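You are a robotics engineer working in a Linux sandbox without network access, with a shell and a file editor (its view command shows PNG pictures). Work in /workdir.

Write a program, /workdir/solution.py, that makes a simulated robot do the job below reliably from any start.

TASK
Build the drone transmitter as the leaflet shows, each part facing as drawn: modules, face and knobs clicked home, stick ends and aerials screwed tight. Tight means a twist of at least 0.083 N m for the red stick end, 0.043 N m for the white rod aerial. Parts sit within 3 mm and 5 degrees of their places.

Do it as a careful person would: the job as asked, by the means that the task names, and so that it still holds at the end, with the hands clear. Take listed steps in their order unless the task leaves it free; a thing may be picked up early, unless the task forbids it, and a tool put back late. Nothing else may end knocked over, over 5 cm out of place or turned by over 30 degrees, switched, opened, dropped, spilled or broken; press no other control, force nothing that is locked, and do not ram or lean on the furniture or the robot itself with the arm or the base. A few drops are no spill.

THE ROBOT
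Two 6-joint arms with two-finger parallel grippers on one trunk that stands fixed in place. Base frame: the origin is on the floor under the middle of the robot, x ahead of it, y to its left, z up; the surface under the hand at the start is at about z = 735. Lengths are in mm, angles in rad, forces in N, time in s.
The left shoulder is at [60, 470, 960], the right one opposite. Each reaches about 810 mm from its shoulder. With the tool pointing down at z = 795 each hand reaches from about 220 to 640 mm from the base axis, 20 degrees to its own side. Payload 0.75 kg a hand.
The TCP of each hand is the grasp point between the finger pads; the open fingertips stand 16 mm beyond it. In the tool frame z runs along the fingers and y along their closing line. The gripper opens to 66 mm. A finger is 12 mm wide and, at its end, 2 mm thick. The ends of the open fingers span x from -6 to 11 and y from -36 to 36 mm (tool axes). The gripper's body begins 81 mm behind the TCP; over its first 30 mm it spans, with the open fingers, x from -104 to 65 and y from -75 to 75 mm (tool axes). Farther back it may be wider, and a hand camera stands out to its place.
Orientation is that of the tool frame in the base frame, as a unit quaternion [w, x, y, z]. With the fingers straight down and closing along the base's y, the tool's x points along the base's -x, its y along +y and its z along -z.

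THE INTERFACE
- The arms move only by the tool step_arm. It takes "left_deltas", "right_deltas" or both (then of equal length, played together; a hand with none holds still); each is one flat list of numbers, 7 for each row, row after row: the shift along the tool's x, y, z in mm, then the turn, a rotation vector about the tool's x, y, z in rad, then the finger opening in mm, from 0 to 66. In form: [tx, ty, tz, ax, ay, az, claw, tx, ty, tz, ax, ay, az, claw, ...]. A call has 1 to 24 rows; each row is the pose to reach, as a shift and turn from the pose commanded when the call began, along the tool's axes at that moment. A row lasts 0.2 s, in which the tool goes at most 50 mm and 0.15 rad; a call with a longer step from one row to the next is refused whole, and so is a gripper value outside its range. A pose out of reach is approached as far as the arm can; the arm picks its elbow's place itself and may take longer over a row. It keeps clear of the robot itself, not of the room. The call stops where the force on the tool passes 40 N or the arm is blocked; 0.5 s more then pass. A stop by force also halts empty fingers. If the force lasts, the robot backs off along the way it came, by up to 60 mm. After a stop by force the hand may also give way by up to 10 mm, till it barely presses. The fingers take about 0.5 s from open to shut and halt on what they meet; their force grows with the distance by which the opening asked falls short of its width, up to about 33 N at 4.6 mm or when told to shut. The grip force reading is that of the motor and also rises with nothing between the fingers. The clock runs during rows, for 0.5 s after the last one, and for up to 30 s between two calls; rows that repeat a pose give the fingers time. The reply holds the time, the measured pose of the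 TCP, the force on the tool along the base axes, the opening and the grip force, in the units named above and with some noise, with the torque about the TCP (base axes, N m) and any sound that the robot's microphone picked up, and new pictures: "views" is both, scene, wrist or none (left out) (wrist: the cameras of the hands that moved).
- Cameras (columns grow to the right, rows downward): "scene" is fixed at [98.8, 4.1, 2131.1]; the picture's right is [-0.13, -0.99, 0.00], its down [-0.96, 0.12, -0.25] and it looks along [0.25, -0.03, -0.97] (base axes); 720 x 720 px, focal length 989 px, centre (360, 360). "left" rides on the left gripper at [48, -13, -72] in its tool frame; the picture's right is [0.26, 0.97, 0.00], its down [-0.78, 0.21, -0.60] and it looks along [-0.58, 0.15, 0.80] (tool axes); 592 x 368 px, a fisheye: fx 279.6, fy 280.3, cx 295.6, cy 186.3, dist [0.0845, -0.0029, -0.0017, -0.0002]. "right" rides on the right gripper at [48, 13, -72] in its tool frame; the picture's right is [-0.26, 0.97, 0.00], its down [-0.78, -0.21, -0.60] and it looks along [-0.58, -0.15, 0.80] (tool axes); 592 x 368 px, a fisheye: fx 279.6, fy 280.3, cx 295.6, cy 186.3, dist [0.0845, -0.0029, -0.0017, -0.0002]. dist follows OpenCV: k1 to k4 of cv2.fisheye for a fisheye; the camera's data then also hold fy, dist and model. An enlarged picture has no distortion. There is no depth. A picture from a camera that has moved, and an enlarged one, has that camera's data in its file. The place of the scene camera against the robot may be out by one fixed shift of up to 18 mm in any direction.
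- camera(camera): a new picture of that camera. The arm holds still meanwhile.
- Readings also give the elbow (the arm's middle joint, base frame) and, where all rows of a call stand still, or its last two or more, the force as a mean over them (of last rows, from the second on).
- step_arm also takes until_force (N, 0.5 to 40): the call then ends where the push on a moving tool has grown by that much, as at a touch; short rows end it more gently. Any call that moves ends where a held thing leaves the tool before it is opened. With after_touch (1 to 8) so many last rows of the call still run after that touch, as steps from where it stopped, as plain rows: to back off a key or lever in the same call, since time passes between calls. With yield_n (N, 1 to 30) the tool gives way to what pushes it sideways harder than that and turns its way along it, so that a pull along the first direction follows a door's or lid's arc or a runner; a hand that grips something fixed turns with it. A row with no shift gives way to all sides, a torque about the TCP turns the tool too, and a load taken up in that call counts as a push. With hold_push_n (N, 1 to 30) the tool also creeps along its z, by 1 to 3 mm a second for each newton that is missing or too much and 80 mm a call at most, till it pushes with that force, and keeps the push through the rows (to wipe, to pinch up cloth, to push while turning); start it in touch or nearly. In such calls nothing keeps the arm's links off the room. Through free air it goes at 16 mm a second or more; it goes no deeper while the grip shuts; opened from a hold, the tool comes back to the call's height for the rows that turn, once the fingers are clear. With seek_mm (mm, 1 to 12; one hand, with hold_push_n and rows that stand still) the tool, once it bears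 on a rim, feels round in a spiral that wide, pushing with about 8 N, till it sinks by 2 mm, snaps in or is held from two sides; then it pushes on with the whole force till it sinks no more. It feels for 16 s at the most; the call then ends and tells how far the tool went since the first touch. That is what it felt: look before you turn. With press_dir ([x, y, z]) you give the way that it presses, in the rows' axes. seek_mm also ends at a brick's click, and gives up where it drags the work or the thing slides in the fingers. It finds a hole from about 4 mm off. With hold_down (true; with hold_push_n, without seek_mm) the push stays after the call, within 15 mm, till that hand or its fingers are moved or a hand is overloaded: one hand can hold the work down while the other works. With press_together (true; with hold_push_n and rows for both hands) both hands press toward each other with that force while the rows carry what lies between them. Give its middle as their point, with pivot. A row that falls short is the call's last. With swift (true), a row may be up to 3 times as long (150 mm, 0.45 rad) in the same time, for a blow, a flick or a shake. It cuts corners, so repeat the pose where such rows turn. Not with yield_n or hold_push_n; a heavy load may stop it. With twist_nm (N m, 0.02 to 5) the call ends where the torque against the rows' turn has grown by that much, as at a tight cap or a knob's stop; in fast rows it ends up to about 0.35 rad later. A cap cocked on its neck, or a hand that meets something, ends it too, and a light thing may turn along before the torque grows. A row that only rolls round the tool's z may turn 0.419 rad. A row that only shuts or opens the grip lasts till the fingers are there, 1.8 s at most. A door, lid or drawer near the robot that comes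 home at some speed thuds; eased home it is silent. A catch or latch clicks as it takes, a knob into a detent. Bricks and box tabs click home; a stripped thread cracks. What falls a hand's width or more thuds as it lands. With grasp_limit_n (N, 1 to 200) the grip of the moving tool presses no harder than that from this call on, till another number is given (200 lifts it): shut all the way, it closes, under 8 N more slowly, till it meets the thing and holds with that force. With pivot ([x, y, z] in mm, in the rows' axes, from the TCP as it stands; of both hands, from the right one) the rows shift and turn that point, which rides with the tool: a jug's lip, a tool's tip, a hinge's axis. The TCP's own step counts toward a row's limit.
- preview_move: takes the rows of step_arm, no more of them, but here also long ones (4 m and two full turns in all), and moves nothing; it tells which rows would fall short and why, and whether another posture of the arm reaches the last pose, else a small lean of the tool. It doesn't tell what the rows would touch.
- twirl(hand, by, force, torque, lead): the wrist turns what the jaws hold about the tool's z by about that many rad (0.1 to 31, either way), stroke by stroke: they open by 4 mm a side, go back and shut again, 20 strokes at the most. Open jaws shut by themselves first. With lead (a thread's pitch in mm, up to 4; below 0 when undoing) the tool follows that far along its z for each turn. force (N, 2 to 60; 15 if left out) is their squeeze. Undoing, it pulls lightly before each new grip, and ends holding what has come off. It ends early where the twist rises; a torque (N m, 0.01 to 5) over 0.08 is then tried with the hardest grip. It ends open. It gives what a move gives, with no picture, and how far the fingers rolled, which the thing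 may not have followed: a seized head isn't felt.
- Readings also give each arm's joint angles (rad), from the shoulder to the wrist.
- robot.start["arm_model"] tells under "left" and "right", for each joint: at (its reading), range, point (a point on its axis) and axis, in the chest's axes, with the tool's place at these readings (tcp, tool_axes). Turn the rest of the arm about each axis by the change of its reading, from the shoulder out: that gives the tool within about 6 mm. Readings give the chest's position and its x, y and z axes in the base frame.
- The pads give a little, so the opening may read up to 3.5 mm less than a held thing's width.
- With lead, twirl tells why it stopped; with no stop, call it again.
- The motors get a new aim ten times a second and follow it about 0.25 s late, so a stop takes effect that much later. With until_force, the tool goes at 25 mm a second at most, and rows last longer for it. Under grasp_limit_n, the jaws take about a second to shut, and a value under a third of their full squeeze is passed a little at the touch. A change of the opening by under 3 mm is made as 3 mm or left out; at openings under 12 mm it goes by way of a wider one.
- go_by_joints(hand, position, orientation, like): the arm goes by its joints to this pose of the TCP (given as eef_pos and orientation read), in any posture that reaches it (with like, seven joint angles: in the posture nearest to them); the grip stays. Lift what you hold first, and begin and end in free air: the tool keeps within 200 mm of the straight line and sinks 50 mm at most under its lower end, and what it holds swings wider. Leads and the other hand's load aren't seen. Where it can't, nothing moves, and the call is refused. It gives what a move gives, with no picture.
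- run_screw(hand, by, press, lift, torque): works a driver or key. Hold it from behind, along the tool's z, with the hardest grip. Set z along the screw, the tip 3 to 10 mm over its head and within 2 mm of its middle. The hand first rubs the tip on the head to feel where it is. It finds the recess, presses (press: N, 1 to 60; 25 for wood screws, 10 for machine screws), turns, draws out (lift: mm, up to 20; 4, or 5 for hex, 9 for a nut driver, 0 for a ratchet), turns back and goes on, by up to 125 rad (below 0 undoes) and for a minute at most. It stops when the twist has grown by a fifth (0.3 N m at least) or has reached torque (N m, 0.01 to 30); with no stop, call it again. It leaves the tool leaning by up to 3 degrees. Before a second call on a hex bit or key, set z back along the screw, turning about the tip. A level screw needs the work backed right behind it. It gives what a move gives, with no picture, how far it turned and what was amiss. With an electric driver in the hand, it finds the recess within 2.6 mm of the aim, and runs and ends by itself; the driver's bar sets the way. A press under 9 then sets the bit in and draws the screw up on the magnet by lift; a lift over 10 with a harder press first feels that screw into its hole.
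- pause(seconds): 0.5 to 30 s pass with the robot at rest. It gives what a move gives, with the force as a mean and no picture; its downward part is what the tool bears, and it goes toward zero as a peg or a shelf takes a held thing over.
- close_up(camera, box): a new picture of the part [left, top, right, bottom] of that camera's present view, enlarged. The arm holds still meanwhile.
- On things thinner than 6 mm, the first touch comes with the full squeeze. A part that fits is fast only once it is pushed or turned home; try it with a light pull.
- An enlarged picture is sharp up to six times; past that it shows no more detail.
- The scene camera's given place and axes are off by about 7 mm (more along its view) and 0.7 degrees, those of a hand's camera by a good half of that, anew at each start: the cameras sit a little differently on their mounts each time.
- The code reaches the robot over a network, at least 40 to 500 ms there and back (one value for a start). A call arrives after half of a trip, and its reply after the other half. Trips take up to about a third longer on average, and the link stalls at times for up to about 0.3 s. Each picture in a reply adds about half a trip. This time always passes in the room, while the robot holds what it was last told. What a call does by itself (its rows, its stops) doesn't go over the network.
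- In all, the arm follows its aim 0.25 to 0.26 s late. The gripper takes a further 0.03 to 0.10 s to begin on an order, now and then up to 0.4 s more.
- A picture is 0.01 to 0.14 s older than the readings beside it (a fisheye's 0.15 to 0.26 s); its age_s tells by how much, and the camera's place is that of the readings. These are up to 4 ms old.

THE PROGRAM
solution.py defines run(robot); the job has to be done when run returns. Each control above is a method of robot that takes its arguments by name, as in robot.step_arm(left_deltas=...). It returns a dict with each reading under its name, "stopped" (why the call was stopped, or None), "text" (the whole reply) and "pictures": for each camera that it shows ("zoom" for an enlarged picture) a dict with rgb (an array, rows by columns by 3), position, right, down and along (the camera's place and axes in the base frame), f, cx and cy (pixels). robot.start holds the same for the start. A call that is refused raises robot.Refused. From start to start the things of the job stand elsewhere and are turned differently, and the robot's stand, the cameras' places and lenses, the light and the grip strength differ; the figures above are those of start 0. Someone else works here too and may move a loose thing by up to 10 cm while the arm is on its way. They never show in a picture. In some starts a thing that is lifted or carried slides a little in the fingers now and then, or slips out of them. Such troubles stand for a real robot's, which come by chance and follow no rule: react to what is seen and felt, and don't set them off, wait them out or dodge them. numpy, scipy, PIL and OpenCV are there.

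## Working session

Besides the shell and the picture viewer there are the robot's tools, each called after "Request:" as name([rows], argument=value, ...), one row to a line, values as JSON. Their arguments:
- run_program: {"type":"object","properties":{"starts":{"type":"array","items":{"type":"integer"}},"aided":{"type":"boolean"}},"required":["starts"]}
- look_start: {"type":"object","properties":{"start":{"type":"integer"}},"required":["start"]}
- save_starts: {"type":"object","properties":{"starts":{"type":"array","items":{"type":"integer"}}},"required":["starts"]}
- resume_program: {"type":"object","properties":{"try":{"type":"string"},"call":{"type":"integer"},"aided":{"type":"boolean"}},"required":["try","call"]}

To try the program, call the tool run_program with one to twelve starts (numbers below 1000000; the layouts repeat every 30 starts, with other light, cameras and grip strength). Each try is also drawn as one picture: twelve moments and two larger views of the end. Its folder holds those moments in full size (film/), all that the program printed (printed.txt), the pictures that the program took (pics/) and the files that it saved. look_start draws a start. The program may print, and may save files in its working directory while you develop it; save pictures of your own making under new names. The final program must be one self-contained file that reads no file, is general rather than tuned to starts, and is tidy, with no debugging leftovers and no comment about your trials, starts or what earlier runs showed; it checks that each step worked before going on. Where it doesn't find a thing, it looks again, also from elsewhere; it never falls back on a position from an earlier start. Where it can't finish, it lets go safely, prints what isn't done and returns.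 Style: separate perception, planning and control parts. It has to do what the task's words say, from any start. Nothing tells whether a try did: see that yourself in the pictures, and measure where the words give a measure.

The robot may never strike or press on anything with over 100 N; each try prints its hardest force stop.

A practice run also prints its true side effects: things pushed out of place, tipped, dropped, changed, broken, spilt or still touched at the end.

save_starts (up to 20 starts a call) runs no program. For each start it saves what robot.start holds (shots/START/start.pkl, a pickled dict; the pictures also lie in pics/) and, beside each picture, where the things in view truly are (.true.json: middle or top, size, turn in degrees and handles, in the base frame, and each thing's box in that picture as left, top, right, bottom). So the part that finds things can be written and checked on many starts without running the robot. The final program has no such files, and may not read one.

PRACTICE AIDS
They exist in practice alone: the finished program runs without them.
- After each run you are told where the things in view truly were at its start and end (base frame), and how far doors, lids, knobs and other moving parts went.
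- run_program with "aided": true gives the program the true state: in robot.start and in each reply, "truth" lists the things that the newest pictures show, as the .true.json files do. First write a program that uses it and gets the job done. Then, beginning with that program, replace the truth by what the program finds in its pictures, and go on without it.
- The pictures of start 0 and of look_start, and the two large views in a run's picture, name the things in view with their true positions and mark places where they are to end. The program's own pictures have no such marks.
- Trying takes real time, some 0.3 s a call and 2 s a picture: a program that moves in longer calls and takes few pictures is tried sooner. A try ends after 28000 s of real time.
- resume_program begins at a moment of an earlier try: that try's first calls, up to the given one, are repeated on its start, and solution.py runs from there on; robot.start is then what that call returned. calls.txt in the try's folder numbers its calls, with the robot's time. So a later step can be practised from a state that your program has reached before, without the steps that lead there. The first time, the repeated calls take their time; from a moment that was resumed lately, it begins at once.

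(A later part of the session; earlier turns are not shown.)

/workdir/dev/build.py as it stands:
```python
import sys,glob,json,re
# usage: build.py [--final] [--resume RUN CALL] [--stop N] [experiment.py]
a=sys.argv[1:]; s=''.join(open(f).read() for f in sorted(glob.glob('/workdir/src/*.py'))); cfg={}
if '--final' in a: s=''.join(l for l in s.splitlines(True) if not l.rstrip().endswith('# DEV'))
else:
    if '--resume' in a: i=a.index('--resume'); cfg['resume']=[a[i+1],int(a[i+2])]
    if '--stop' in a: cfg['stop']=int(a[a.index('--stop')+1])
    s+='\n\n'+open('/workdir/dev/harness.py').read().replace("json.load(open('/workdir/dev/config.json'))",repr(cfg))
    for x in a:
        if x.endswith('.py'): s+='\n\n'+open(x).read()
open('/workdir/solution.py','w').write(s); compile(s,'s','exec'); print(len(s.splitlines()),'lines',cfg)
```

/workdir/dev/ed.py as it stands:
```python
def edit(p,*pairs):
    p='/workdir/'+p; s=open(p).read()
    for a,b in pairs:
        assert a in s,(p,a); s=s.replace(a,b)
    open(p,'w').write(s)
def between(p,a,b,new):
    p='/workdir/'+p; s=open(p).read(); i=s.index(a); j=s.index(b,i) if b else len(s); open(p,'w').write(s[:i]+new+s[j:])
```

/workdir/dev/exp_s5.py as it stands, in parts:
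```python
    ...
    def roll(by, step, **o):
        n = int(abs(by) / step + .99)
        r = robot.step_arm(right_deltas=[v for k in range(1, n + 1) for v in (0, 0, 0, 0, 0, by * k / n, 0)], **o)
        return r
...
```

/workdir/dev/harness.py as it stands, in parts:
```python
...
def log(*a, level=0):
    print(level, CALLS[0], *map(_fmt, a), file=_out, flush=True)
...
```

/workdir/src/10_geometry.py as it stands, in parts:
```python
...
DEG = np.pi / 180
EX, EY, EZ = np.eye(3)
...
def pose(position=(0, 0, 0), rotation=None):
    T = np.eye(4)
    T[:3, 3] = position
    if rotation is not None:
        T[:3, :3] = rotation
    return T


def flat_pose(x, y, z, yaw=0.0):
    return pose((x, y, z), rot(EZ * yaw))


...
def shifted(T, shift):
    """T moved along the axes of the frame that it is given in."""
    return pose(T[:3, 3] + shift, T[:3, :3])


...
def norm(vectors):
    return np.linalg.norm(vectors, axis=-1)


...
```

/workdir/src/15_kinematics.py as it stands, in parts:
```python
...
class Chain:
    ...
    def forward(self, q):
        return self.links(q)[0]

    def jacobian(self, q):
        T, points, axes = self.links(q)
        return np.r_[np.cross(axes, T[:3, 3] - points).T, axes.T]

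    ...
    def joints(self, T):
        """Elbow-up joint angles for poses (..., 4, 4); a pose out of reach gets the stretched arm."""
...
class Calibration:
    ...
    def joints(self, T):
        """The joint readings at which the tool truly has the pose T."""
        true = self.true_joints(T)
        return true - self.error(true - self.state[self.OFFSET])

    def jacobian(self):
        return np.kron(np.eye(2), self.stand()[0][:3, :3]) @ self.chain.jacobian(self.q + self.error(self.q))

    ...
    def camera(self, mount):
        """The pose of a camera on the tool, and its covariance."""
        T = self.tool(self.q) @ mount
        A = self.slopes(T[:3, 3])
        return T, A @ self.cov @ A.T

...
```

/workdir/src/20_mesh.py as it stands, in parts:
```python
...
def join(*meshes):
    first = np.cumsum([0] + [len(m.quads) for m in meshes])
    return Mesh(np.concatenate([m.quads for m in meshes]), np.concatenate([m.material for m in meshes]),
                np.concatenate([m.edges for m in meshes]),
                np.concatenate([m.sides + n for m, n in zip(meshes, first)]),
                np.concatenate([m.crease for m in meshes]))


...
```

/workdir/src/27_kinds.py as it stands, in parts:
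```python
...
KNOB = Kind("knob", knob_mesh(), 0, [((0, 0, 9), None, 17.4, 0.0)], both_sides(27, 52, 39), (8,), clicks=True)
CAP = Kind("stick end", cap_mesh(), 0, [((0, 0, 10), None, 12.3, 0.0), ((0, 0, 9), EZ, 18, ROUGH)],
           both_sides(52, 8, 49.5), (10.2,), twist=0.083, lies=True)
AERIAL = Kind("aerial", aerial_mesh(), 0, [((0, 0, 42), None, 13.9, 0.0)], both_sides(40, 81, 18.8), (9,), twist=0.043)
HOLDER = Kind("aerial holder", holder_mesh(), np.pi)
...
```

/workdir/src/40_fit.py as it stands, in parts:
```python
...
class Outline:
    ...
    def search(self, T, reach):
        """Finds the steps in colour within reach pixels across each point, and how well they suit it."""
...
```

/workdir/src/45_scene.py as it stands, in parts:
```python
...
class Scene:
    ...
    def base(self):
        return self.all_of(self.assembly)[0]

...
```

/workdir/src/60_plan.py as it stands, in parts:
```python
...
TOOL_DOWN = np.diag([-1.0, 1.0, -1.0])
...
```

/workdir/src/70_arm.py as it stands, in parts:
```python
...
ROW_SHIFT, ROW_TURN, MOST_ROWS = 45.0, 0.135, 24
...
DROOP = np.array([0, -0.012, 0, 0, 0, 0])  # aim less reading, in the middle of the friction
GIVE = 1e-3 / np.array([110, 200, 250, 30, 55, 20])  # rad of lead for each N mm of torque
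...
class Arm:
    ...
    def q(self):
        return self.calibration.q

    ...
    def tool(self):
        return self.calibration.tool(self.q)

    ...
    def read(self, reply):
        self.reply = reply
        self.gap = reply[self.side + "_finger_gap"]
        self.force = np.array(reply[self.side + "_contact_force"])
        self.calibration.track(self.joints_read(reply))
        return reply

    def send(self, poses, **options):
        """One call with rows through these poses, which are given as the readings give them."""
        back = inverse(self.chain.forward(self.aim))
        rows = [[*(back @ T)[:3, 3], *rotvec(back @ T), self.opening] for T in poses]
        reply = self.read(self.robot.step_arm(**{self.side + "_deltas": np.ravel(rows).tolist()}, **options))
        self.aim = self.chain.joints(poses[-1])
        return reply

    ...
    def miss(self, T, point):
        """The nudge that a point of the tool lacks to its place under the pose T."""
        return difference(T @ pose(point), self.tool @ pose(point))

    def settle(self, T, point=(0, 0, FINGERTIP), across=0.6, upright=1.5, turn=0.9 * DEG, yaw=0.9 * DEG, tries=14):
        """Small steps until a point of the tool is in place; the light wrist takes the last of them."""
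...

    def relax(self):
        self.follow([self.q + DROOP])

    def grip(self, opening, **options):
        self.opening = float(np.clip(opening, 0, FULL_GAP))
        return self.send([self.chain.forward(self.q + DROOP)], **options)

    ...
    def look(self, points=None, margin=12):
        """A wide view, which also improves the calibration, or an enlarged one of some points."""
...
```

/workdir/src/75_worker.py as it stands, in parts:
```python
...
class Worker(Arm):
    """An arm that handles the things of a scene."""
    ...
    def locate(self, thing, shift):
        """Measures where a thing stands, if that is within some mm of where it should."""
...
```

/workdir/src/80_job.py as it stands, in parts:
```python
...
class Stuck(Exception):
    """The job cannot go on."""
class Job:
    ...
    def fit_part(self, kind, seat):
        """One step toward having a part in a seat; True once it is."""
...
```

Request:
resume_program(try="020_start1", call=1115, aided=true)

```text
start 1: the program ran to its end; ended at 1386 s after 37 calls; force stops 0; side effects: remote kit end1 is still touched; picture: runs/021_start1/film.png
truly, at the start (base frame, mm): grey transmitter base middle [513.0, -116.0, 749.0], turned 38.0 degrees; green transmitter board middle [543.0, 370.0, 743.0], turned -74.0 degrees; teal transmitter battery middle [365.0, 193.0, 747.0], turned -105.0 degrees; control stick unit middle [510.0, 98.0, 762.0], turned -161.0 degrees; orange toggle switch unit middle [323.0, 54.0, 761.0], turned -162.0 degrees; silver vibration motor middle [423.0, 354.0, 748.0], turned -155.0 degrees; control stick unit middle [614.0, 57.0, 762.0], turned -167.0 degrees; orange toggle switch unit middle [328.0, -86.0, 761.0], turned 97.0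 degrees; silver vibration motor middle [450.0, 46.0, 748.0], turned 32.0 degrees; blue display module middle [642.0, 240.0, 744.0], turned 129.0 degrees; silver radio module middle [345.0, 4.0, 744.0], turned -174.0 degrees; cream transmitter face middle [532.0, -380.0, 751.0], turned 103.0 degrees; red stick end middle [371.0, 40.0, 741.0], turned -25.0 degrees; yellow-topped knob middle [394.0, -301.0, 742.0], turned -176.0 degrees; white rod aerial middle [379.0, -373.0, 793.0], turned -121.0 degrees; red stick end middle [304.0, -171.0, 741.0], turned 172.0 degrees
truly, at the end (base frame, mm): grey transmitter base middle [417.0, -214.0, 749.0], turned 36.0 degrees; control stick unit middle [376.0, -246.0, 768.0], turned -144.0 degrees; orange toggle switch unit middle [438.0, -148.0, 767.0], turned -144.0 degrees; control stick unit middle [460.0, -186.0, 768.0], turned 36.0 degrees; blue display module middle [425.0, -226.0, 760.0], turned 36.0 degrees; cream transmitter face middle [423.0, -223.0, 772.0], turned 36.0 degrees; red stick end middle [371.0, 40.0, 741.0], turned -25.0 degrees; white rod aerial middle [379.0, -373.0, 793.0], turned -121.0 degrees; red stick end middle [376.0, -245.0, 795.0], turned 107.0 degrees; yellow-topped knob middle [414.0, -165.0, 782.0], turned 151.0 degrees; white rod aerial middle [356.0, -412.0, 793.0], turned -121.0 degrees; peg block middle [368.0, -392.0, 743.0], turned -121.0 degrees
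```

```bash
cd /workdir && awk '$1<=0 || $1!~/^[0-9]$/' runs/021_start1/log.txt | cut -c1-220
```

```text
0 0 start q -2.700 tq 0.06 gap 12.0  [379.0, -252.0, 795.0] 143.00 [418.0, -218.0] 39.00
0 0 free q -2.442 tq 0.00 gap 12.0  [380.0, -252.0, 795.0] 129.00 [418.0, -218.0] 39.00
0 0 free q -2.197 tq 0.09 gap 11.9  [380.0, -252.0, 795.0] 122.00 [418.0, -218.0] 39.00
0 0 step q -2.140 tq 0.08 gap 11.7  
0 0 step q -2.072 tq -0.04 gap 11.6  
0 0 step q -2.011 tq 0.00 gap 11.3  [379.0, -251.0, 795.0] 122.00 [418.0, -218.0] 39.00
0 0 step q -1.958 tq 0.08 gap 11.2  
0 0 step q -1.902 tq 0.11 gap 11.2  
0 0 step q -1.836 tq 0.06 gap 11.2  [379.0, -252.0, 795.0] 117.00 [418.0, -218.0] 39.00
0 0 step q -1.773 tq 0.10 gap 11.2  
0 0 step q -1.712 tq 0.10 gap 11.3  
0 0 step q -1.669 tq 0.16 gap 11.3  [379.0, -252.0, 795.0] 109.00 [418.0, -218.0] 39.00
0 0 back q -2.346 tq 0.04 gap 11.3  [379.0, -252.0, 795.0] 142.00 [418.0, -218.0] 38.00
0 0 tw 0.03 0.10 q -1.883 tq -0.05 gap 11.2 stopped in row 6 (right hand): the torque grew by the amount [379.0, -252.0, 795.0] 119.00 [418.0, -218.0] 38.00
0 0 back q -2.581 tq -0.03 gap 11.2  [379.0, -252.0, 795.0] 158.00 [418.0, -218.0] 38.00
0 0 tw 0.05 0.10 q -1.703 tq -0.01 gap 11.3 stopped in row 10 (right hand): the torque grew by the amoun [379.0, -252.0, 795.0] 110.00 [418.0, -218.0] 38.00
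0 0 back q -2.405 tq 0.01 gap 11.3  [379.0, -252.0, 795.0] 145.00 [418.0, -218.0] 38.00
0 0 tw 0.08 0.10 q -1.600 tq 0.01 gap 11.3 stopped in row 9 (right hand): the torque grew by the amount [379.0, -252.0, 795.0] 107.00 [418.0, -218.0] 38.00
0 0 back q -2.295 tq -0.05 gap 11.3  [379.0, -252.0, 795.0] 137.00 [418.0, -218.0] 38.00
0 0 tw 0.11 0.05 q -1.578 tq 0.03 gap 11.3 stopped in row 17 (right hand): the torque grew by the amoun [379.0, -251.0, 795.0] 109.00 [418.0, -218.0] 38.00
0 0 back q -2.276 tq -0.01 gap 10.7  [377.0, -252.0, 795.0] 112.00 [418.0, -218.0] 38.00
0 0 tw 0.05 0.40 q -1.325 tq 0.01 gap 0.0 stopped in row 3 (right hand): the held thing left the tool; [376.0, -245.0, 795.0] 107.00 [417.0, -214.0] 36.00
```

```bash
cd /workdir
python3 - <<'EOF'
exec(open('/workdir/dev/ed.py').read())
edit('/workdir/src/70_arm.py', ('''    def relax(self):
''', '''    def roll(self, spin, row, push=0.0, **options):
        """Turns the tool about its own axis, by so much a row, till its last joint reads spin; False if it was stopped."""
        start = self.q + DROOP - push * GIVE * self.calibration.jacobian()[2]
        angles = np.linspace(start[5], spin, min(int(abs(spin - start[5]) / row) + 2, MOST_ROWS))
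        if self.send([self.chain.forward(np.r_[start[:5], angle]) for angle in angles], **options)["stopped"]:
            self.aim = self.q + DROOP
        return not self.reply["stopped"]

    def relax(self):
'''))
edit('/workdir/src/27_kinds.py', ('[((0, 0, 10), None, 12.3, 0.0), ((0, 0, 9), EZ', '[((0, 0, 8), None, 12.3, 0.0), ((0, 0, 9), EZ'), ('[((0, 0, 42), None, 13.9', '[((0, 0, 48), None, 13.9'))
EOF
cat > dev/exp_s6.py <<'EOF'
def truth(job, name, near):
    r = job.fitter.robot._r.camera(camera='right'); CALLS[0] += 1
    t = r['truth']; t = t['things'] if isinstance(t, dict) else t
    c = [x for x in t if name in x['name']]
    if not c: return None
    x = min(c, key=lambda x: norm(np.array(x['centre']) - near))
    b = [y for y in t if 'base' in y['name']]
    return x['centre'], x['yaw'], x['tilt'], x['foot_top_z'][0], b and (b[0]['centre'][:2], b[0]['yaw'])
def strokes(job, name, seat, depth):
    w = job.fitter; scene = job.scene; thing = w.load
    total = 0; first = True
    log('t0', truth(job, name, w.tool[:3, 3]))
    final = [0.065, 0.065, 0.08, 0.1, 0.13, 0.16, 0.2, 0.3, 0.3]; stops = 0
    for k in range(20):
        twist, squeeze, span, row = (0.04, 25, 5.4, 0.25) if stops < 2 else (final.pop(0), 200, 0.9, 0.05)
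        if not first:
            w.relax(); w.load = None; w.grip(w.held_gap + 9)
            w.roll(-2.7, 0.4)
            thing.T = shifted(scene.base.T @ seat, EZ * 0.7 * max(25 - total, 0) / 2 / np.pi)
            w.look(); w.locate(scene.base, 2.0)
            thing.T = shifted(scene.base.T @ seat, EZ * 0.7 * max(25 - total, 0) / 2 / np.pi)
            goal = thing.T @ pose(EZ * (depth + 16), TOOL_DOWN)
            goal = goal @ flat_pose(0, 0, 0, w.q[5] - w.calibration.joints(goal)[5])
            back = w.miss(goal, (0, 0, 12))
            w.settle(goal, (0, 0, 12), across=0.7, upright=1.2, turn=1.2 * DEG, yaw=0.3)
            w.grip(0, grasp_limit_n=squeeze)
            log('  back', back, 'gripped', w.miss(goal, (0, 0, 12))[:3], w.gap, level=1)
        q0 = w.q[5]; first = False; p0 = w.tool[:3, 3]
        done = w.roll(min(q0 + span, 2.7), row, 5.0, twist_nm=twist)
        total += w.q[5] - q0
        if stops < 2: stops = 0 if done else stops + 1
        log('tw %.3f stroke %.2f total %.2f' % (twist, w.q[5] - q0, total), done, 'gap', w.gap, 'tq', w.reply['right_torque'][2], truth(job, name, w.tool[:3, 3]))
        if not final: break
    raise Stuck('x')
def experiment(job):
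    Worker.screw = lambda self: strokes(job, 'aerial', AERIAL.seats[0], 44.0)
    job.fit_part(AERIAL, AERIAL.seats[0])
EOF
python3 dev/build.py --resume 016_start1 1171 dev/exp_s6.py
```

```text
2345 lines {'resume': ['016_start1', 1171]}Traceback (most recent call last):
  File "<stdin>", line 2, in <module>
  File "<string>", line 2, in edit
FileNotFoundError: [Errno 2] No such file or directory: '/workdir//workdir/src/70_arm.py'
```

Request:
resume_program(try="016_start1", call=1171, aided=true)

```text
start 1: the program ran to its end; ended at 1828 s after 29 calls; force stops 0; side effects: remote kit aerial1 is still touched; picture: runs/022_start1/film.png
truly, at the start (base frame, mm): grey transmitter base middle [513.0, -116.0, 749.0], turned 38.0 degrees; green transmitter board middle [543.0, 370.0, 743.0], turned -74.0 degrees; teal transmitter battery middle [365.0, 193.0, 747.0], turned -105.0 degrees; control stick unit middle [510.0, 98.0, 762.0], turned -161.0 degrees; orange toggle switch unit middle [323.0, 54.0, 761.0], turned -162.0 degrees; silver vibration motor middle [423.0, 354.0, 748.0], turned -155.0 degrees; control stick unit middle [614.0, 57.0, 762.0], turned -167.0 degrees; orange toggle switch unit middle [328.0, -86.0, 761.0], turned 97.0 degrees; silver vibration motor middle [450.0, 46.0, 748.0], turned 32.0 degrees; blue display module middle [642.0, 240.0, 744.0], turned 129.0 degrees; silver radio module middle [345.0, 4.0, 744.0], turned -174.0 degrees; cream transmitter face middle [532.0, -380.0, 751.0], turned 103.0 degrees; red stick end middle [371.0, 40.0, 741.0], turned -25.0 degrees; yellow-topped knob middle [394.0, -301.0, 742.0], turned -176.0 degrees; white rod aerial middle [379.0, -373.0, 793.0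], turned -121.0 degrees; red stick end middle [304.0, -171.0, 741.0], turned 172.0 degrees
truly, at the end (base frame, mm): grey transmitter base middle [421.0, -218.0, 749.0], turned 39.0 degrees; control stick unit middle [382.0, -253.0, 768.0], turned -141.0 degrees; control stick unit middle [462.0, -187.0, 768.0], turned 39.0 degrees; orange toggle switch unit middle [352.0, -222.0, 767.0], turned 40.0 degrees; blue display module middle [430.0, -230.0, 760.0], turned 40.0 degrees; cream transmitter face middle [427.0, -226.0, 772.0], turned 39.0 degrees; red stick end middle [462.0, -187.0, 795.0], turned 26.0 degrees; yellow-topped knob middle [373.0, -203.0, 782.0], turned -117.0 degrees; white rod aerial middle [379.0, -373.0, 793.0], turned -121.0 degrees; red stick end middle [382.0, -253.0, 795.0], turned 163.0 degrees; yellow-topped knob middle [415.0, -169.0, 782.0], turned 155.0 degrees; white rod aerial middle [345.0, -189.0, 807.0], turned -95.0 degrees; peg block middle [367.0, -393.0, 743.0], turned -121.0 degrees
AttributeError("'Worker' object has no attribute 'roll'")
```

```bash
cd /workdir && awk '$1<=0 || $1!~/^[0-9]$/ || /press/' runs/022_start1/log.txt | sed 's/(right hand): the torque grew.*pose is now the measured one//' | cut -c1-170
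```

```text
0 1171 take right aerial [361.5 -411.5 793.3] lean 0 cost 0.2
0 1184 insert aerial [-40.0 81.0 18.8] cost 0.0
1 1193   press f 0 height 9.5 miss [-1.9 0.9 -9.5 | 0.1 0.4 0.3] F [-5.2 -4.9 1.2] gap 12.10
1 1194   press f 0 height 6.0 miss [-0.6 1.4 -6.0 | 0.2 0.4 -0.2] F [0.6 0.9 2.1] gap 12.10
1 1195   press f 0 height 3.1 miss [-0.8 0.0 -3.1 | 0.2 0.1 -0.3] F [-5.2 -4.8 2.0] gap 12.10
1 1196   press f 0 height 1.8 miss [-1.3 -1.1 -1.8 | -0.1 0.2 -0.1] F [2.5 2.2 11.7] gap 12.10
1 1197   press f 0 height 1.7 miss [-1.5 -1.2 -1.7 | -0.1 0.2 -0.1] F [0.2 2.0 14.7] gap 12.10
1 1198   press f 6 height 1.6 miss [-1.3 -1.5 -1.6 | -0.3 0.3 -0.1] F [3.3 4.8 13.5] gap 12.10
1 1199   press f 6 height 1.6 miss [-1.3 -1.4 -1.6 | -0.2 0.4 0.0] F [2.8 4.3 12.1] gap 12.10
0 1200 t0 [345.0, -189.0, 807.0] -95.00 0 759.00 [421.0, -218.0] 39.00
0 1200 EXC Traceback (most recent call last):
  File "solution.py", line 2301, in run
    (experiment if 'experiment' in globals() else main)(job)
    ~~~~~~~~~~~~~~~~~~~~~~~~~~~~~~~~~~~~~~~~~~~~~~~~~~~^^^^^
  File "solution.py", line 2345, in experiment
    job.fit_part(AERIAL, AERIAL.seats[0])
    ~~~~~~~~~~~~^^^^^^^^^^^^^^^^^^^^^^^^^
  File "solution.py", line 2204, in fit_part
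    worker.insert(seat)
    ~~~~~~~~~~~~~^^^^^^
  File "solution.py", line 2076, in insert
    self.screw()
    ~~~~~~~~~~^^
  File "solution.py", line 2344, in <lambda>
    Worker.screw = lambda self: strokes(job, 'aerial', AERIAL.seats[0], 44.0)
                                ~~~~~~~^^^^^^^^^^^^^^^^^^^^^^^^^^^^^^^^^^^^^^
  File "solution.py", line 2337, in strokes
    done = w.roll(min(q0 + span, 2.7), row, 5.0, twist_nm=twist)
           ^^^^^^
AttributeError: 'Worker' object has no attribute 'roll'

0 1200 END t 1827 cpu 1
```

```bash
cd /workdir && python3 - <<'EOF'
exec(open('/workdir/dev/ed.py').read())
edit('src/70_arm.py', ('''    def relax(self):
''', '''    def roll(self, spin, row, push=0.0, **options):
        """Turns the tool about its own axis, by so much a row, till its last joint reads spin; False if it was stopped."""
        start = self.q + DROOP - push * GIVE * self.calibration.jacobian()[2]
        angles = np.linspace(start[5], spin, min(int(abs(spin - start[5]) / row) + 2, MOST_ROWS))
        if self.send([self.chain.forward(np.r_[start[:5], angle]) for angle in angles], **options)["stopped"]:
            self.aim = self.q + DROOP
        return not self.reply["stopped"]

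    def relax(self):
'''))
edit('src/27_kinds.py', ('[((0, 0, 10), None, 12.3, 0.0), ((0, 0, 9), EZ', '[((0, 0, 8), None, 12.3, 0.0), ((0, 0, 9), EZ'), ('[((0, 0, 42), None, 13.9', '[((0, 0, 48), None, 13.9'))
EOF
python3 dev/build.py --resume 016_start1 1171 dev/exp_s6.py
python3 - <<'EOF'
import re
name=None; hs=[]
for l in open('/workdir/runs/016_start1/log.txt'):
    if ' insert ' in l or ' leave ' in l or ' drag ' in l or ' take ' in l:
        if hs: print(name, ' '.join(hs))
        name=' '.join(l.split()[2:4]); hs=[]
    m=re.search(r'press f (\d+) height (\S+).*F \[\S+ \S+ (\S+)\]',l)
    if m: hs.append('%s:%s(%d)'%(m[1],m[2],float(m[3])))
    if 'snap' in l: hs.append('SNAP')
    if ' inspect ' in l: hs.append('| insp z '+re.search(r'\[\S+ \S+ (\S+)',l)[1])
print(name,' '.join(hs))
EOF
grep "load support" runs/022_start1/log.txt
```

```text
2353 lines {'resume': ['016_start1', 1171]}
leave knob 0:1.4(2) 0:-1.4(6) 0:-1.5(5) 2:-1.5(5)
drag [525.3 0:-1.0(0) 2:-1.1(0)
leave battery 0:-0.0(5) 0:-0.7(3) 2:-1.5(0) 2:-1.5(1)
insert battery 0:11.0(0) 6:8.2(3) 6:3.8(1) 6:0.6(11) 6:0.3(10) | insp z 0.1
leave board 0:0.9(-2) 0:-1.5(7) 0:-1.5(1) 2:-1.4(4)
insert board 0:14.0(3) 0:11.8(3) 0:11.2(8) 6:5.8(1) 6:2.1(2) 6:-0.2(5) 6:-0.4(8) | insp z -0.2
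insert radio 0:6.6(6) 0:6.1(13) 6:5.4(10) 12:5.2(16) 18:0.6(22) 18:-0.6(26) 18:-0.9(28) 24:-2.1(30) 24:-2.4(29) 24:-2.4(19) | insp z 2.2
leave display 0:0.7(5) 0:0.4(12) 2:0.3(6)
insert display 0:4.9(3) 0:4.7(1) 6:4.3(5) 12:3.8(12) 18:3.3(20) 24:3.0(26) SNAP 24:-1.6(20) 24:-1.7(25) | insp z 0.2
insert motor 0:8.4(2) 0:6.2(7) 0:5.5(9) 6:-0.4(3) 6:-0.9(15) 6:-0.8(16) | insp z 1.0
leave motor 0:1.6(0) 0:1.7(0) 2:1.7(1) 2:1.2(1) 2:0.3(2) 2:-0.1(1) 2:-0.1(1)
insert motor 0:9.3(2) 0:8.5(2) 6:0.4(2) 6:-0.1(12) 6:-0.5(16) 6:-0.5(15) | insp z 0.9
insert toggle 0:8.9(2) 0:8.4(9) 6:2.3(0) 6:1.6(16) 6:1.4(22) 6:1.3(25) | insp z 0.9
insert toggle 0:11.9(2) 6:7.2(7) 6:2.5(3) 6:0.7(8) 6:0.7(11) | insp z 1.9
leave stick 0:1.2(2) 0:1.0(8) 2:1.0(4) 2:0.7(2) 2:0.7(12)
insert stick 0:10.6(1) 6:9.4(6) 6:5.7(2) 6:1.9(1) 6:1.4(15) 6:1.4(13) 6:1.5(13) | insp z 2.0
leave stick 0:1.7(1) 0:0.4(3) 0:0.5(1) 2:0.4(0)
insert stick 0:8.0(3) 0:6.9(4) 0:6.7(6) 6:1.3(4) 6:1.0(11) 6:0.8(16) | insp z 1.7
insert face 0:5.8(1) 0:2.3(2) 0:1.2(5) 0:1.0(5) 6:0.6(10) SNAP 12:-0.5(17) 12:-0.7(19) 18:-0.8(27) 24:-1.0(35) | insp z -0.1
insert knob 0:8.9(2) 0:6.9(1) 0:4.9(1) 0:4.3(3) 6:1.7(2) 6:0.2(10) 6:0.1(8) SNAP 12:-1.3(19) 12:-1.3(17) 18:-1.6(18) 24:-3.4(23) 24:-3.3(16) | insp z -0.2
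insert knob 0:10.1(0) 6:6.7(2) 6:5.5(4) 6:4.3(3) 6:1.6(3) 6:-0.6(5) SNAP 6:-1.8(9) 6:-1.9(4) 12:-2.0(9) 18:-2.2(17) 24:-2.3(21) | insp z -1.2
leave stick 0:1.6(3) 0:0.2(3) 0:0.1(2) 2:0.1(5)
leave stick 0:-0.5(5) 0:-0.7(9) 2:-0.9(10)
insert stick 0:11.7(3) 0:8.9(3) 0:6.0(2) 0:2.5(0) 0:1.6(10) 6:1.4(11) 6:1.5(9) | insp z 1.4
leave stick 0:-0.3(5) 0:-0.1(7) 2:-0.1(8)
insert stick 0:10.4(0) 0:7.3(2) 0:3.8(2) 0:2.0(4) 0:1.8(5) 6:1.6(8) 6:1.5(8) | insp z -0.8
insert aerial 0:8.7(2) 0:4.7(2) 0:3.9(16) 6:4.1(11) 6:4.0(14) | insp z 4.8
insert aerial 0:11.9(2) 0:8.0(1) 0:4.1(2) 0:2.2(8) 0:2.1(8) 6:2.1(11) 6:2.1(10) | insp z 4.7
1 1184   load support 0.44 [-1.7 -0.9 2.7 | 0.6 -0.7 -0.0]
1 1192   load support 0.45 [-0.1 -0.3 -0.1 | 0.3 -0.7 -0.0]
```

Request:
resume_program(try="016_start1", call=1171, aided=true)

```text
start 1: the program ran to its end; ended at 2018 s after 162 calls; force stops 0; side effects: remote kit aerial1 is still touched; picture: runs/023_start1/film.png
truly, at the start (base frame, mm): grey transmitter base middle [513.0, -116.0, 749.0], turned 38.0 degrees; green transmitter board middle [543.0, 370.0, 743.0], turned -74.0 degrees; teal transmitter battery middle [365.0, 193.0, 747.0], turned -105.0 degrees; control stick unit middle [510.0, 98.0, 762.0], turned -161.0 degrees; orange toggle switch unit middle [323.0, 54.0, 761.0], turned -162.0 degrees; silver vibration motor middle [423.0, 354.0, 748.0], turned -155.0 degrees; control stick unit middle [614.0, 57.0, 762.0], turned -167.0 degrees; orange toggle switch unit middle [328.0, -86.0, 761.0], turned 97.0 degrees; silver vibration motor middle [450.0, 46.0, 748.0], turned 32.0 degrees; blue display module middle [642.0, 240.0, 744.0], turned 129.0 degrees; silver radio module middle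 [345.0, 4.0, 744.0], turned -174.0 degrees; cream transmitter face middle [532.0, -380.0, 751.0], turned 103.0 degrees; red stick end middle [371.0, 40.0, 741.0], turned -25.0 degrees; yellow-topped knob middle [394.0, -301.0, 742.0], turned -176.0 degrees; white rod aerial middle [379.0, -373.0, 793.0], turned -121.0 degrees; red stick end middle [304.0, -171.0, 741.0], turned 172.0 degrees
truly, at the end (base frame, mm): grey transmitter base middle [417.0, -218.0, 749.0], turned 41.0 degrees; control stick unit middle [379.0, -254.0, 768.0], turned -139.0 degrees; orange toggle switch unit middle [433.0, -151.0, 767.0], turned -139.0 degrees; control stick unit middle [457.0, -186.0, 768.0], turned 40.0 degrees; orange toggle switch unit middle [348.0, -224.0, 767.0], turned 41.0 degrees; blue display module middle [426.0, -229.0, 760.0], turned 41.0 degrees; cream transmitter face middle [424.0, -226.0, 772.0], turned 40.0 degrees; red stick end middle [457.0, -186.0, 795.0], turned 28.0 degrees; yellow-topped knob middle [369.0, -204.0, 782.0], turned -115.0 degrees; white rod aerial middle [379.0, -373.0, 793.0], turned -121.0 degrees; red stick end middle [379.0, -254.0, 795.0], turned 164.0 degrees; yellow-topped knob middle [410.0, -169.0, 782.0], turned 156.0 degrees; white rod aerial middle [340.0, -191.0, 805.0], turned 99.0 degrees; peg block middle [367.0, -392.0, 743.0], turned -121.0 degrees
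Stuck('x')
```

```bash
cd /workdir && awk '$1<=0 || $1!~/^[0-9]$/ || /press/' runs/023_start1/log.txt | sed 's/(right hand): the torque grew.*pose is now the measured one//' | cut -c1-170
```

```text
0 1171 take right aerial [361.5 -411.5 793.3] lean 0 cost 0.1
0 1185 insert aerial [-40.0 81.0 18.8] cost 0.0
1 1202   press f 0 height 11.4 miss [-2.5 -0.1 -11.4 | -0.1 0.5 -0.3] F [-4.3 -4.2 0.4] gap 12.10
1 1203   press f 6 height 8.8 miss [0.1 1.5 -8.8 | 0.3 -0.1 -0.0] F [0.5 0.0 1.8] gap 12.10
1 1204   press f 6 height 6.7 miss [0.4 0.9 -6.7 | 0.1 0.0 0.1] F [1.4 3.7 5.3] gap 12.10
1 1205   press f 6 height 4.5 miss [0.2 0.9 -4.5 | 0.2 -0.0 -0.1] F [-7.1 -6.5 5.8] gap 12.20
1 1206   press f 6 height 4.3 miss [0.0 0.6 -4.3 | 0.1 0.0 -0.1] F [-2.3 -2.5 11.5] gap 12.20
1 1207   press f 6 height 4.2 miss [0.2 0.3 -4.2 | 0.1 -0.0 -0.2] F [-3.0 -3.1 14.0] gap 12.10
0 1208 t0 [343.0, -190.0, 807.0] -97.00 0 759.00 [419.0, -218.0] 41.00
0 1210 tw 0.040 stroke 2.87 total 2.87 True gap 12.10 tq -0.01 [343.0, -191.0, 807.0] 98.00 0 759.00 [419.0, -218.0] 41.00
0 1219 REPLY step_arm stopped in row 4  []
0 1220 tw 0.040 stroke 0.51 total 3.38 False gap 12.10 tq -0.07 [343.0, -192.0, 807.0] 69.00 0 759.00 [419.0, -219.0] 41.00
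0 1228 tw 0.040 stroke 5.38 total 8.76 True gap 12.20 tq 0.01 [343.0, -192.0, 806.0] 119.00 0 758.00 [419.0, -219.0] 41.00
0 1236 REPLY step_arm stopped in row 6  []
0 1237 tw 0.040 stroke 1.08 total 9.84 False gap 12.10 tq -0.02 [343.0, -192.0, 806.0] 58.00 0 758.00 [419.0, -219.0] 41.00
0 1248 REPLY step_arm stopped in row 23  []
0 1249 tw 0.040 stroke 5.06 total 14.90 False gap 12.10 tq -0.05 [343.0, -192.0, 806.0] 132.00 0 758.00 [419.0, -219.0] 41.00
0 1257 REPLY step_arm stopped in row 6  []
0 1258 tw 0.065 stroke 0.21 total 15.11 False gap 12.00 tq -0.08 [342.0, -190.0, 806.0] 119.00 0 758.00 [419.0, -218.0] 40.00
0 1265 REPLY step_arm stopped in row 15  []
0 1266 tw 0.065 stroke 0.64 total 15.75 False gap 12.00 tq -0.07 [342.0, -190.0, 806.0] 82.00 0 758.00 [419.0, -218.0] 40.00
0 1273 REPLY step_arm stopped in row 19  []
0 1274 tw 0.080 stroke 0.83 total 16.57 False gap 12.10 tq -0.02 [342.0, -190.0, 805.0] 35.00 0 757.00 [419.0, -218.0] 40.00
0 1281 REPLY step_arm stopped in row 17  []
0 1282 tw 0.100 stroke 0.73 total 17.30 False gap 12.00 tq -0.07 [342.0, -190.0, 805.0] -6.00 0 757.00 [419.0, -218.0] 40.00
0 1291 tw 0.130 stroke 0.89 total 18.20 True gap 12.00 tq 0.03 [342.0, -191.0, 805.0] -57.00 0 757.00 [419.0, -218.0] 41.00
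0 1302 tw 0.160 stroke 0.90 total 19.10 True gap 12.00 tq -0.01 [342.0, -190.0, 805.0] -108.00 0 757.00 [418.0, -218.0] 40.00
0 1312 tw 0.200 stroke 0.90 total 19.99 True gap 12.10 tq 0.00 [342.0, -190.0, 805.0] -160.00 0 757.00 [418.0, -218.0] 40.00
0 1322 tw 0.300 stroke 0.89 total 20.89 True gap 12.10 tq 0.01 [341.0, -191.0, 805.0] 149.00 0 757.00 [418.0, -218.0] 41.00
0 1333 tw 0.300 stroke 0.89 total 21.78 True gap 12.00 tq 0.02 [340.0, -191.0, 805.0] 99.00 0 757.00 [417.0, -218.0] 41.00
0 1333 EXC Traceback (most recent call last):
  File "solution.py", line 2309, in run
    (experiment if 'experiment' in globals() else main)(job)
    ~~~~~~~~~~~~~~~~~~~~~~~~~~~~~~~~~~~~~~~~~~~~~~~~~~~^^^^^
  File "solution.py", line 2353, in experiment
    job.fit_part(AERIAL, AERIAL.seats[0])
    ~~~~~~~~~~~~^^^^^^^^^^^^^^^^^^^^^^^^^
  File "solution.py", line 2212, in fit_part
    worker.insert(seat)
    ~~~~~~~~~~~~~^^^^^^
  File "solution.py", line 2084, in insert
    self.screw()
    ~~~~~~~~~~^^
  File "solution.py", line 2352, in <lambda>
    Worker.screw = lambda self: strokes(job, 'aerial', AERIAL.seats[0], 44.0)
                                ~~~~~~~^^^^^^^^^^^^^^^^^^^^^^^^^^^^^^^^^^^^^^
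  File "solution.py", line 2350, in strokes
    raise Stuck('x')
<run_path>.Stuck: x

0 1333 END t 2017 cpu 3
```

```bash
cd /workdir && cat > dev/exp_s7.py <<'EOF'
def truth(job, name, near):
    r = job.fitter.robot._r.camera(camera='right'); CALLS[0] += 1
    t = r['truth']; t = t['things'] if isinstance(t, dict) else t
    c = [x for x in t if name in x['name']]
    x = min(c, key=lambda x: norm(np.array(x['centre']) - near))
    b = [y for y in t if 'base' in y['name']][0]
    return x['centre'], x['tilt'], x['foot_top_z'][0], b['centre'][:2], b['yaw'], (x['yaw'] - b['yaw']) % 360
def strokes(job, name, seat, depth):
    w = job.fitter; scene = job.scene; thing = w.load
    total = 0; first = True
    t = truth(job, name, w.tool[:3, 3]); log('t0', t); turned = 0
    final = [(8, .6), (8, .6), (12, .6), (16, .6), (20, .6), (25, .6), (200, .6), (200, .6), (200, .6)]; tight = False
    for k in range(30):
        squeeze, span = final.pop(0) if tight else (25, 5.4) if total < 16 else (8, 1.2)
        if not first:
            w.relax(); w.load = None; w.grip(w.held_gap + 9)
            w.roll(-2.7, 0.4)
            thing.T = shifted(scene.base.T @ seat, EZ * (3 + 0.7 * max(25 - total, 0) / 2 / np.pi))
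            w.look(); w.locate(scene.base, 2.0)
            thing.T = shifted(scene.base.T @ seat, EZ * (3 + 0.7 * max(25 - total, 0) / 2 / np.pi))
            goal = thing.T @ pose(EZ * (depth + 16), TOOL_DOWN)
            goal = goal @ flat_pose(0, 0, 0, w.q[5] - w.calibration.joints(goal)[5])
            w.settle(goal, (0, 0, 12), across=0.7, upright=1.2, turn=1.2 * DEG, yaw=0.3)
            w.grip(0, grasp_limit_n=squeeze)
        q0 = w.q[5]; first = False; p0 = w.tool[:3, 3]
        done = w.roll(min(q0 + span, 2.7), 0.4 if span > 2 else 0.1, 5.0)
        lag = w.aim[5] - w.q[5]; tq = w.reply['right_torque'][2]; gf = w.reply['right_grasp_force']
        total += w.q[5] - q0
        t2 = truth(job, name, w.tool[:3, 3]); d = (t[-1] - t2[-1] + 20) % 360 - 20; turned += d; t = t2
        if d * DEG < 0.7 * (w.q[5] - q0): tight = True
        log('sq %d stroke %.2f total %.2f part %d (%.2f)' % (squeeze, w.q[5] - q0, total, d, turned * DEG), 'gap', w.gap, 'gf', gf, 'lag %.0f' % (1000 * lag), 'tq', tq, t)
        if not final: break
    raise Stuck('x')
def experiment(job):
    Worker.screw = lambda self: strokes(job, 'aerial', AERIAL.seats[0], 44.0)
    try: job.fit_part(AERIAL, AERIAL.seats[0])
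    except Stuck: pass
EOF
python3 dev/build.py --resume 016_start1 1171 dev/exp_s7.py
```

```text
2353 lines {'resume': ['016_start1', 1171]}
```

Request:
resume_program(try="016_start1", call=1171, aided=true)

```text
start 1: the program ran to its end; ended at 2165 s after 305 calls; force stops 0; side effects: remote kit aerial1 is still touched; picture: runs/024_start1/film.png
truly, at the start (base frame, mm): grey transmitter base middle [513.0, -116.0, 749.0], turned 38.0 degrees; green transmitter board middle [543.0, 370.0, 743.0], turned -74.0 degrees; teal transmitter battery middle [365.0, 193.0, 747.0], turned -105.0 degrees; control stick unit middle [510.0, 98.0, 762.0], turned -161.0 degrees; orange toggle switch unit middle [323.0, 54.0, 761.0], turned -162.0 degrees; silver vibration motor middle [423.0, 354.0, 748.0], turned -155.0 degrees; control stick unit middle [614.0, 57.0, 762.0], turned -167.0 degrees; orange toggle switch unit middle [328.0, -86.0, 761.0], turned 97.0 degrees; silver vibration motor middle [450.0, 46.0, 748.0], turned 32.0 degrees; blue display module middle [642.0, 240.0, 744.0], turned 129.0 degrees; silver radio module middle [345.0, 4.0, 744.0], turned -174.0 degrees; cream transmitter face middle [532.0, -380.0, 751.0], turned 103.0 degrees; red stick end middle [371.0, 40.0, 741.0], turned -25.0 degrees; yellow-topped knob middle [394.0, -301.0, 742.0], turned -176.0 degrees; white rod aerial middle [379.0, -373.0, 793.0], turned -121.0 degrees; red stick end middle [304.0, -171.0, 741.0], turned 172.0 degrees
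truly, at the end (base frame, mm): grey transmitter base middle [415.0, -218.0, 749.0], turned 41.0 degrees; control stick unit middle [378.0, -254.0, 768.0], turned -139.0 degrees; orange toggle switch unit middle [431.0, -151.0, 767.0], turned -139.0 degrees; control stick unit middle [455.0, -186.0, 768.0], turned 41.0 degrees; orange toggle switch unit middle [346.0, -225.0, 767.0], turned 41.0 degrees; blue display module middle [425.0, -230.0, 760.0], turned 41.0 degrees; cream transmitter face middle [422.0, -226.0, 772.0], turned 41.0 degrees; red stick end middle [455.0, -186.0, 795.0], turned 29.0 degrees; yellow-topped knob middle [367.0, -205.0, 782.0], turned -115.0 degrees; white rod aerial middle [378.0, -373.0, 793.0], turned -122.0 degrees; red stick end middle [378.0, -254.0, 795.0], turned 165.0 degrees; yellow-topped knob middle [408.0, -169.0, 782.0], turned 156.0 degrees; white rod aerial middle [338.0, -191.0, 803.0], turned -110.0 degrees; peg block middle [366.0, -392.0, 743.0], turned -122.0 degrees
```

```bash
cd /workdir && awk '$1<=0 || $1!~/^[0-9]$/' runs/024_start1/log.txt | sed 's/(right hand): the torque grew.*pose is now the measured one//' | cut -c1-170
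```

```text
0 1171 take right aerial [361.5 -411.5 793.3] lean 0 cost 0.1
0 1185 insert aerial [-40.0 81.0 18.8] cost 0.0
0 1204 t0 [343.0, -189.0, 807.0] 1 759.00 [419.0, -218.0] 40.00 208.00
0 1206 sq 25 stroke 2.64 total 2.64 part 152 (2.65) gap 12.10 gf 30.80 lag -2 tq 0.02 [342.0, -190.0, 807.0] 0 759.00 [419.0, -218.0] 41.00 56.00
0 1220 sq 25 stroke 5.36 total 7.99 part 309 (8.05) gap 12.20 gf 22.40 lag 9 tq -0.04 [342.0, -191.0, 806.0] 0 758.00 [418.0, -218.0] 41.00 107.00
0 1231 sq 25 stroke 5.37 total 13.36 part 309 (13.44) gap 12.10 gf 24.00 lag 12 tq 0.07 [341.0, -193.0, 806.0] 0 758.00 [418.0, -219.0] 42.00 158.00
0 1239 sq 25 stroke 5.39 total 18.75 part 308 (18.81) gap 12.20 gf 24.00 lag 7 tq -0.03 [340.0, -192.0, 805.0] 0 757.00 [417.0, -218.0] 42.00 210.00
0 1248 sq 8 stroke 1.21 total 19.95 part 69 (20.02) gap 12.70 gf 7.90 lag -5 tq 0.00 [340.0, -193.0, 805.0] 0 757.00 [417.0, -218.0] 42.00 141.00
0 1256 sq 8 stroke 1.20 total 21.16 part 69 (21.22) gap 12.70 gf 8.20 lag -4 tq 0.01 [340.0, -192.0, 805.0] 0 757.00 [417.0, -218.0] 42.00 72.00
0 1267 sq 8 stroke 1.20 total 22.35 part 68 (22.41) gap 12.80 gf 6.10 lag 5 tq -0.05 [340.0, -192.0, 805.0] 0 757.00 [416.0, -218.0] 42.00 4.00
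0 1275 sq 8 stroke 1.19 total 23.55 part 68 (23.60) gap 12.70 gf 7.80 lag 8 tq 0.00 [340.0, -192.0, 805.0] 0 757.00 [416.0, -218.0] 41.00 296.00
0 1283 sq 8 stroke 1.20 total 24.74 part 69 (24.80) gap 12.70 gf 8.00 lag 4 tq -0.02 [340.0, -192.0, 805.0] 0 756.00 [416.0, -218.0] 41.00 227.00
0 1293 sq 8 stroke 1.19 total 25.93 part 67 (25.97) gap 12.70 gf 7.10 lag 8 tq 0.00 [339.0, -192.0, 804.0] 0 756.00 [416.0, -218.0] 41.00 160.00
0 1304 sq 8 stroke 1.20 total 27.14 part 69 (27.17) gap 12.70 gf 7.40 lag -3 tq 0.03 [339.0, -192.0, 804.0] 0 756.00 [416.0, -218.0] 42.00 91.00
0 1313 sq 8 stroke 1.19 total 28.33 part 70 (28.40) gap 12.70 gf 7.20 lag 6 tq -0.01 [339.0, -192.0, 804.0] 0 756.00 [416.0, -218.0] 42.00 21.00
0 1321 sq 8 stroke 1.19 total 29.52 part 69 (29.60) gap 12.70 gf 7.40 lag 8 tq 0.01 [339.0, -192.0, 804.0] 0 756.00 [416.0, -218.0] 42.00 312.00
0 1329 sq 8 stroke 1.19 total 30.72 part 68 (30.79) gap 12.70 gf 6.40 lag 7 tq 0.07 [339.0, -193.0, 804.0] 0 756.00 [416.0, -218.0] 42.00 244.00
0 1340 sq 8 stroke 1.19 total 31.91 part 69 (31.99) gap 12.80 gf 6.90 lag 6 tq -0.05 [339.0, -193.0, 804.0] 0 756.00 [416.0, -218.0] 42.00 175.00
0 1348 sq 8 stroke 1.19 total 33.10 part 69 (33.20) gap 12.70 gf 7.90 lag 9 tq 0.01 [339.0, -193.0, 804.0] 0 756.00 [416.0, -219.0] 42.00 106.00
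0 1357 sq 8 stroke 1.19 total 34.29 part 69 (34.40) gap 12.70 gf 8.30 lag 9 tq -0.01 [339.0, -192.0, 803.0] 0 755.00 [415.0, -218.0] 42.00 37.00
0 1367 sq 8 stroke 1.20 total 35.49 part 68 (35.59) gap 12.70 gf 7.50 lag 4 tq 0.04 [339.0, -193.0, 803.0] 0 755.00 [415.0, -218.0] 42.00 329.00
0 1375 sq 8 stroke 1.20 total 36.69 part 69 (36.79) gap 12.70 gf 8.30 lag -1 tq -0.03 [338.0, -193.0, 803.0] 0 755.00 [415.0, -219.0] 42.00 260.00
0 1393 sq 8 stroke 1.19 total 37.88 part 52 (37.70) gap 12.80 gf 8.80 lag 10 tq 0.09 [338.0, -192.0, 803.0] 0 755.00 [415.0, -218.0] 42.00 208.00
0 1401 sq 8 stroke 1.19 total 39.07 part -1 (37.68) gap 12.90 gf 7.40 lag 6 tq 0.05 [338.0, -192.0, 803.0] 0 755.00 [415.0, -218.0] 41.00 209.00
0 1409 sq 8 stroke 0.59 total 39.66 part 0 (37.68) gap 12.80 gf 8.20 lag 13 tq 0.10 [338.0, -192.0, 803.0] 0 755.00 [415.0, -218.0] 41.00 209.00
0 1418 sq 8 stroke 0.60 total 40.26 part 0 (37.68) gap 12.80 gf 8.20 lag -0 tq 0.11 [338.0, -191.0, 803.0] 0 755.00 [415.0, -218.0] 41.00 209.00
0 1426 sq 12 stroke 0.59 total 40.85 part 0 (37.68) gap 12.70 gf 10.50 lag 7 tq 0.08 [338.0, -192.0, 803.0] 0 755.00 [415.0, -218.0] 41.00 209.00
0 1434 sq 16 stroke 0.59 total 41.44 part 1 (37.70) gap 12.40 gf 16.40 lag 11 tq 0.08 [338.0, -192.0, 803.0] 0 755.00 [415.0, -218.0] 42.00 208.00
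0 1443 sq 20 stroke 0.59 total 42.03 part -1 (37.68) gap 12.40 gf 17.00 lag 15 tq 0.19 [338.0, -192.0, 803.0] 0 755.00 [415.0, -218.0] 41.00 209.00
0 1451 sq 25 stroke 0.59 total 42.62 part 0 (37.68) gap 12.30 gf 23.30 lag 10 tq 0.17 [338.0, -192.0, 803.0] 0 755.00 [415.0, -218.0] 41.00 209.00
0 1459 sq 200 stroke 0.59 total 43.21 part 0 (37.68) gap 12.10 gf 30.70 lag 13 tq 0.16 [338.0, -192.0, 803.0] 0 755.00 [415.0, -218.0] 41.00 209.00
0 1467 sq 200 stroke 0.59 total 43.80 part 0 (37.68) gap 12.10 gf 31.00 lag 10 tq 0.20 [338.0, -192.0, 803.0] 0 755.00 [415.0, -218.0] 41.00 209.00
0 1476 sq 200 stroke 0.59 total 44.39 part 0 (37.68) gap 12.10 gf 31.20 lag 8 tq 0.17 [338.0, -191.0, 803.0] 0 755.00 [415.0, -218.0] 41.00 209.00
0 1476 END t 2165 cpu 4
```

```bash
cd /workdir
for r in 014 016; do awk '/insert radio/{p=1} /inspect radio/{print;p=0} p&&$1<=1' runs/${r}_start1/log.txt | cut -c1-150; done; grep "take right radio" runs/01[46]_start1/log.txt
```

```text
0 307 insert radio module [0.0 33.0 15.9] cost 0.0
1 310   base support 0.70 [-0.1 -0.1 0.0 | -0.1 0.0 -0.0]
1 317   load support 0.67 [-0.9 -0.4 0.6 | 0.3 -3.9 0.3]
1 317   base support 0.55 [0.5 0.1 -0.4 | 0.2 0.0 -0.1]
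1 317   align [-0.1 -0.0 0.6 | -1.9 3.3 0.2]
1 320   load support 0.66 [-0.1 -0.0 0.0 | 0.4 -0.4 0.2]
1 320   base support 0.54 [-0.2 -0.2 -0.3 | 0.0 0.1 -0.1]
1 320   align [-0.3 0.3 0.6 | -0.5 0.9 0.3]
1 321   press f 0 height 5.1 miss [-0.3 -0.0 -5.1 | -0.1 0.3 0.1] F [-6.0 -5.2 2.5] gap 18.90
1 322   press f 0 height 2.4 miss [-0.6 -0.9 -2.4 | 0.0 0.2 0.2] F [-4.3 -3.5 2.9] gap 18.90
1 323   press f 0 height 1.3 miss [-1.1 -1.2 -1.3 | -0.2 0.4 0.1] F [3.1 3.0 12.0] gap 18.90
1 324   press f 0 height 1.7 miss [-1.1 -1.2 -1.7 | -0.2 0.4 0.1] F [-6.3 -4.4 7.0] gap 18.90
1 325   press f 6 height 1.4 miss [-0.9 -1.2 -1.4 | -0.1 0.3 0.1] F [-2.0 -1.5 11.0] gap 18.90
1 326   press f 12 height 1.1 miss [-0.7 -1.0 -1.1 | -0.2 0.2 0.1] F [-0.9 -0.4 15.8] gap 18.90
0 327 REPLY step_arm None ['heard: snap']
1 327   press f 18 height -0.4 miss [-0.3 -0.6 0.4 | -0.1 0.1 -0.1] F [5.4 3.6 23.8] gap 18.90
1 328   press f 18 height -0.7 miss [-0.1 -0.7 0.7 | -0.1 0.1 -0.1] F [4.7 3.4 26.8] gap 18.90
1 329   press f 24 height -1.0 miss [-0.2 -0.7 1.0 | -0.1 0.2 -0.1] F [-2.1 -1.4 28.9] gap 18.90
1 330   press f 24 height -1.1 miss [-0.0 -0.6 1.1 | 0.1 0.0 -0.1] F [-4.0 -3.0 26.1] gap 18.90
1 336   base support 0.69 [0.1 0.5 0.4 | -0.2 -0.1 -0.0]
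0 337 inspect radio module support 0.57 0.76 [-0.2 0.5 0.7 | -0.1 -0.3 0.3]
0 317 insert radio module [0.0 33.0 15.9] cost 0.0
1 320   base support 0.70 [0.5 0.3 0.6 | 0.0 0.1 0.1]
1 327   load support 0.64 [0.0 0.2 -0.1 | -0.6 0.2 0.0]
1 327   base support 0.57 [-0.3 -0.5 -0.7 | 0.1 0.1 -0.1]
1 327   align [0.1 -1.0 -1.9 | -0.4 -0.2 -0.0]
1 331   load support 0.61 [0.0 0.1 -0.0 | -0.3 -0.0 0.1]
1 331   base support 0.55 [0.2 -0.1 -0.1 | 0.0 -0.0 -0.0]
1 331   align [-0.1 -0.4 0.3 | -0.5 -0.1 -0.4]
1 332   press f 0 height 6.6 miss [-0.9 -1.9 -6.6 | -0.6 0.1 -0.3] F [-4.5 -4.9 6.8] gap 18.90
1 333   press f 0 height 6.1 miss [-1.0 -2.2 -6.1 | -0.4 0.4 -0.1] F [0.2 -0.1 13.7] gap 18.90
1 334   press f 6 height 5.4 miss [-0.6 -1.8 -5.4 | -0.2 0.3 -0.3] F [-2.8 -0.8 10.3] gap 18.90
1 335   press f 12 height 5.2 miss [-0.5 -1.7 -5.2 | -0.2 0.2 -0.2] F [-1.3 -1.0 16.8] gap 18.90
1 336   press f 18 height 0.6 miss [1.8 0.0 -0.6 | 0.0 -0.4 -0.0] F [5.8 3.1 22.4] gap 19.00
1 337   press f 18 height -0.6 miss [1.9 0.1 0.6 | 0.0 -0.4 -0.1] F [-5.9 -5.4 26.1] gap 18.90
1 338   press f 18 height -0.9 miss [1.9 0.0 0.9 | 0.0 -0.4 -0.1] F [-5.4 -3.2 28.1] gap 18.90
1 339   press f 24 height -2.1 miss [1.4 -0.1 2.1 | 0.1 -0.1 -0.1] F [-3.4 -2.6 30.1] gap 18.90
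1 340   press f 24 height -2.4 miss [1.4 -0.2 2.4 | 0.2 -0.3 -0.2] F [-7.8 -5.6 29.0] gap 18.90
1 341   press f 24 height -2.4 miss [1.7 0.1 2.4 | 0.0 -0.2 0.1] F [5.9 5.1 19.1] gap 18.90
0 347 inspect radio module support 0.55 0.78 [-0.0 0.4 2.2 | 0.1 -0.7 0.1]
runs/014_start1/log.txt:0 286 take right radio module [350.4 3.8 743.5] lean 0 cost 0.2
runs/016_start1/log.txt:0 294 take right radio module [350.5 3.7 743.6] lean 0 cost 0.2
```

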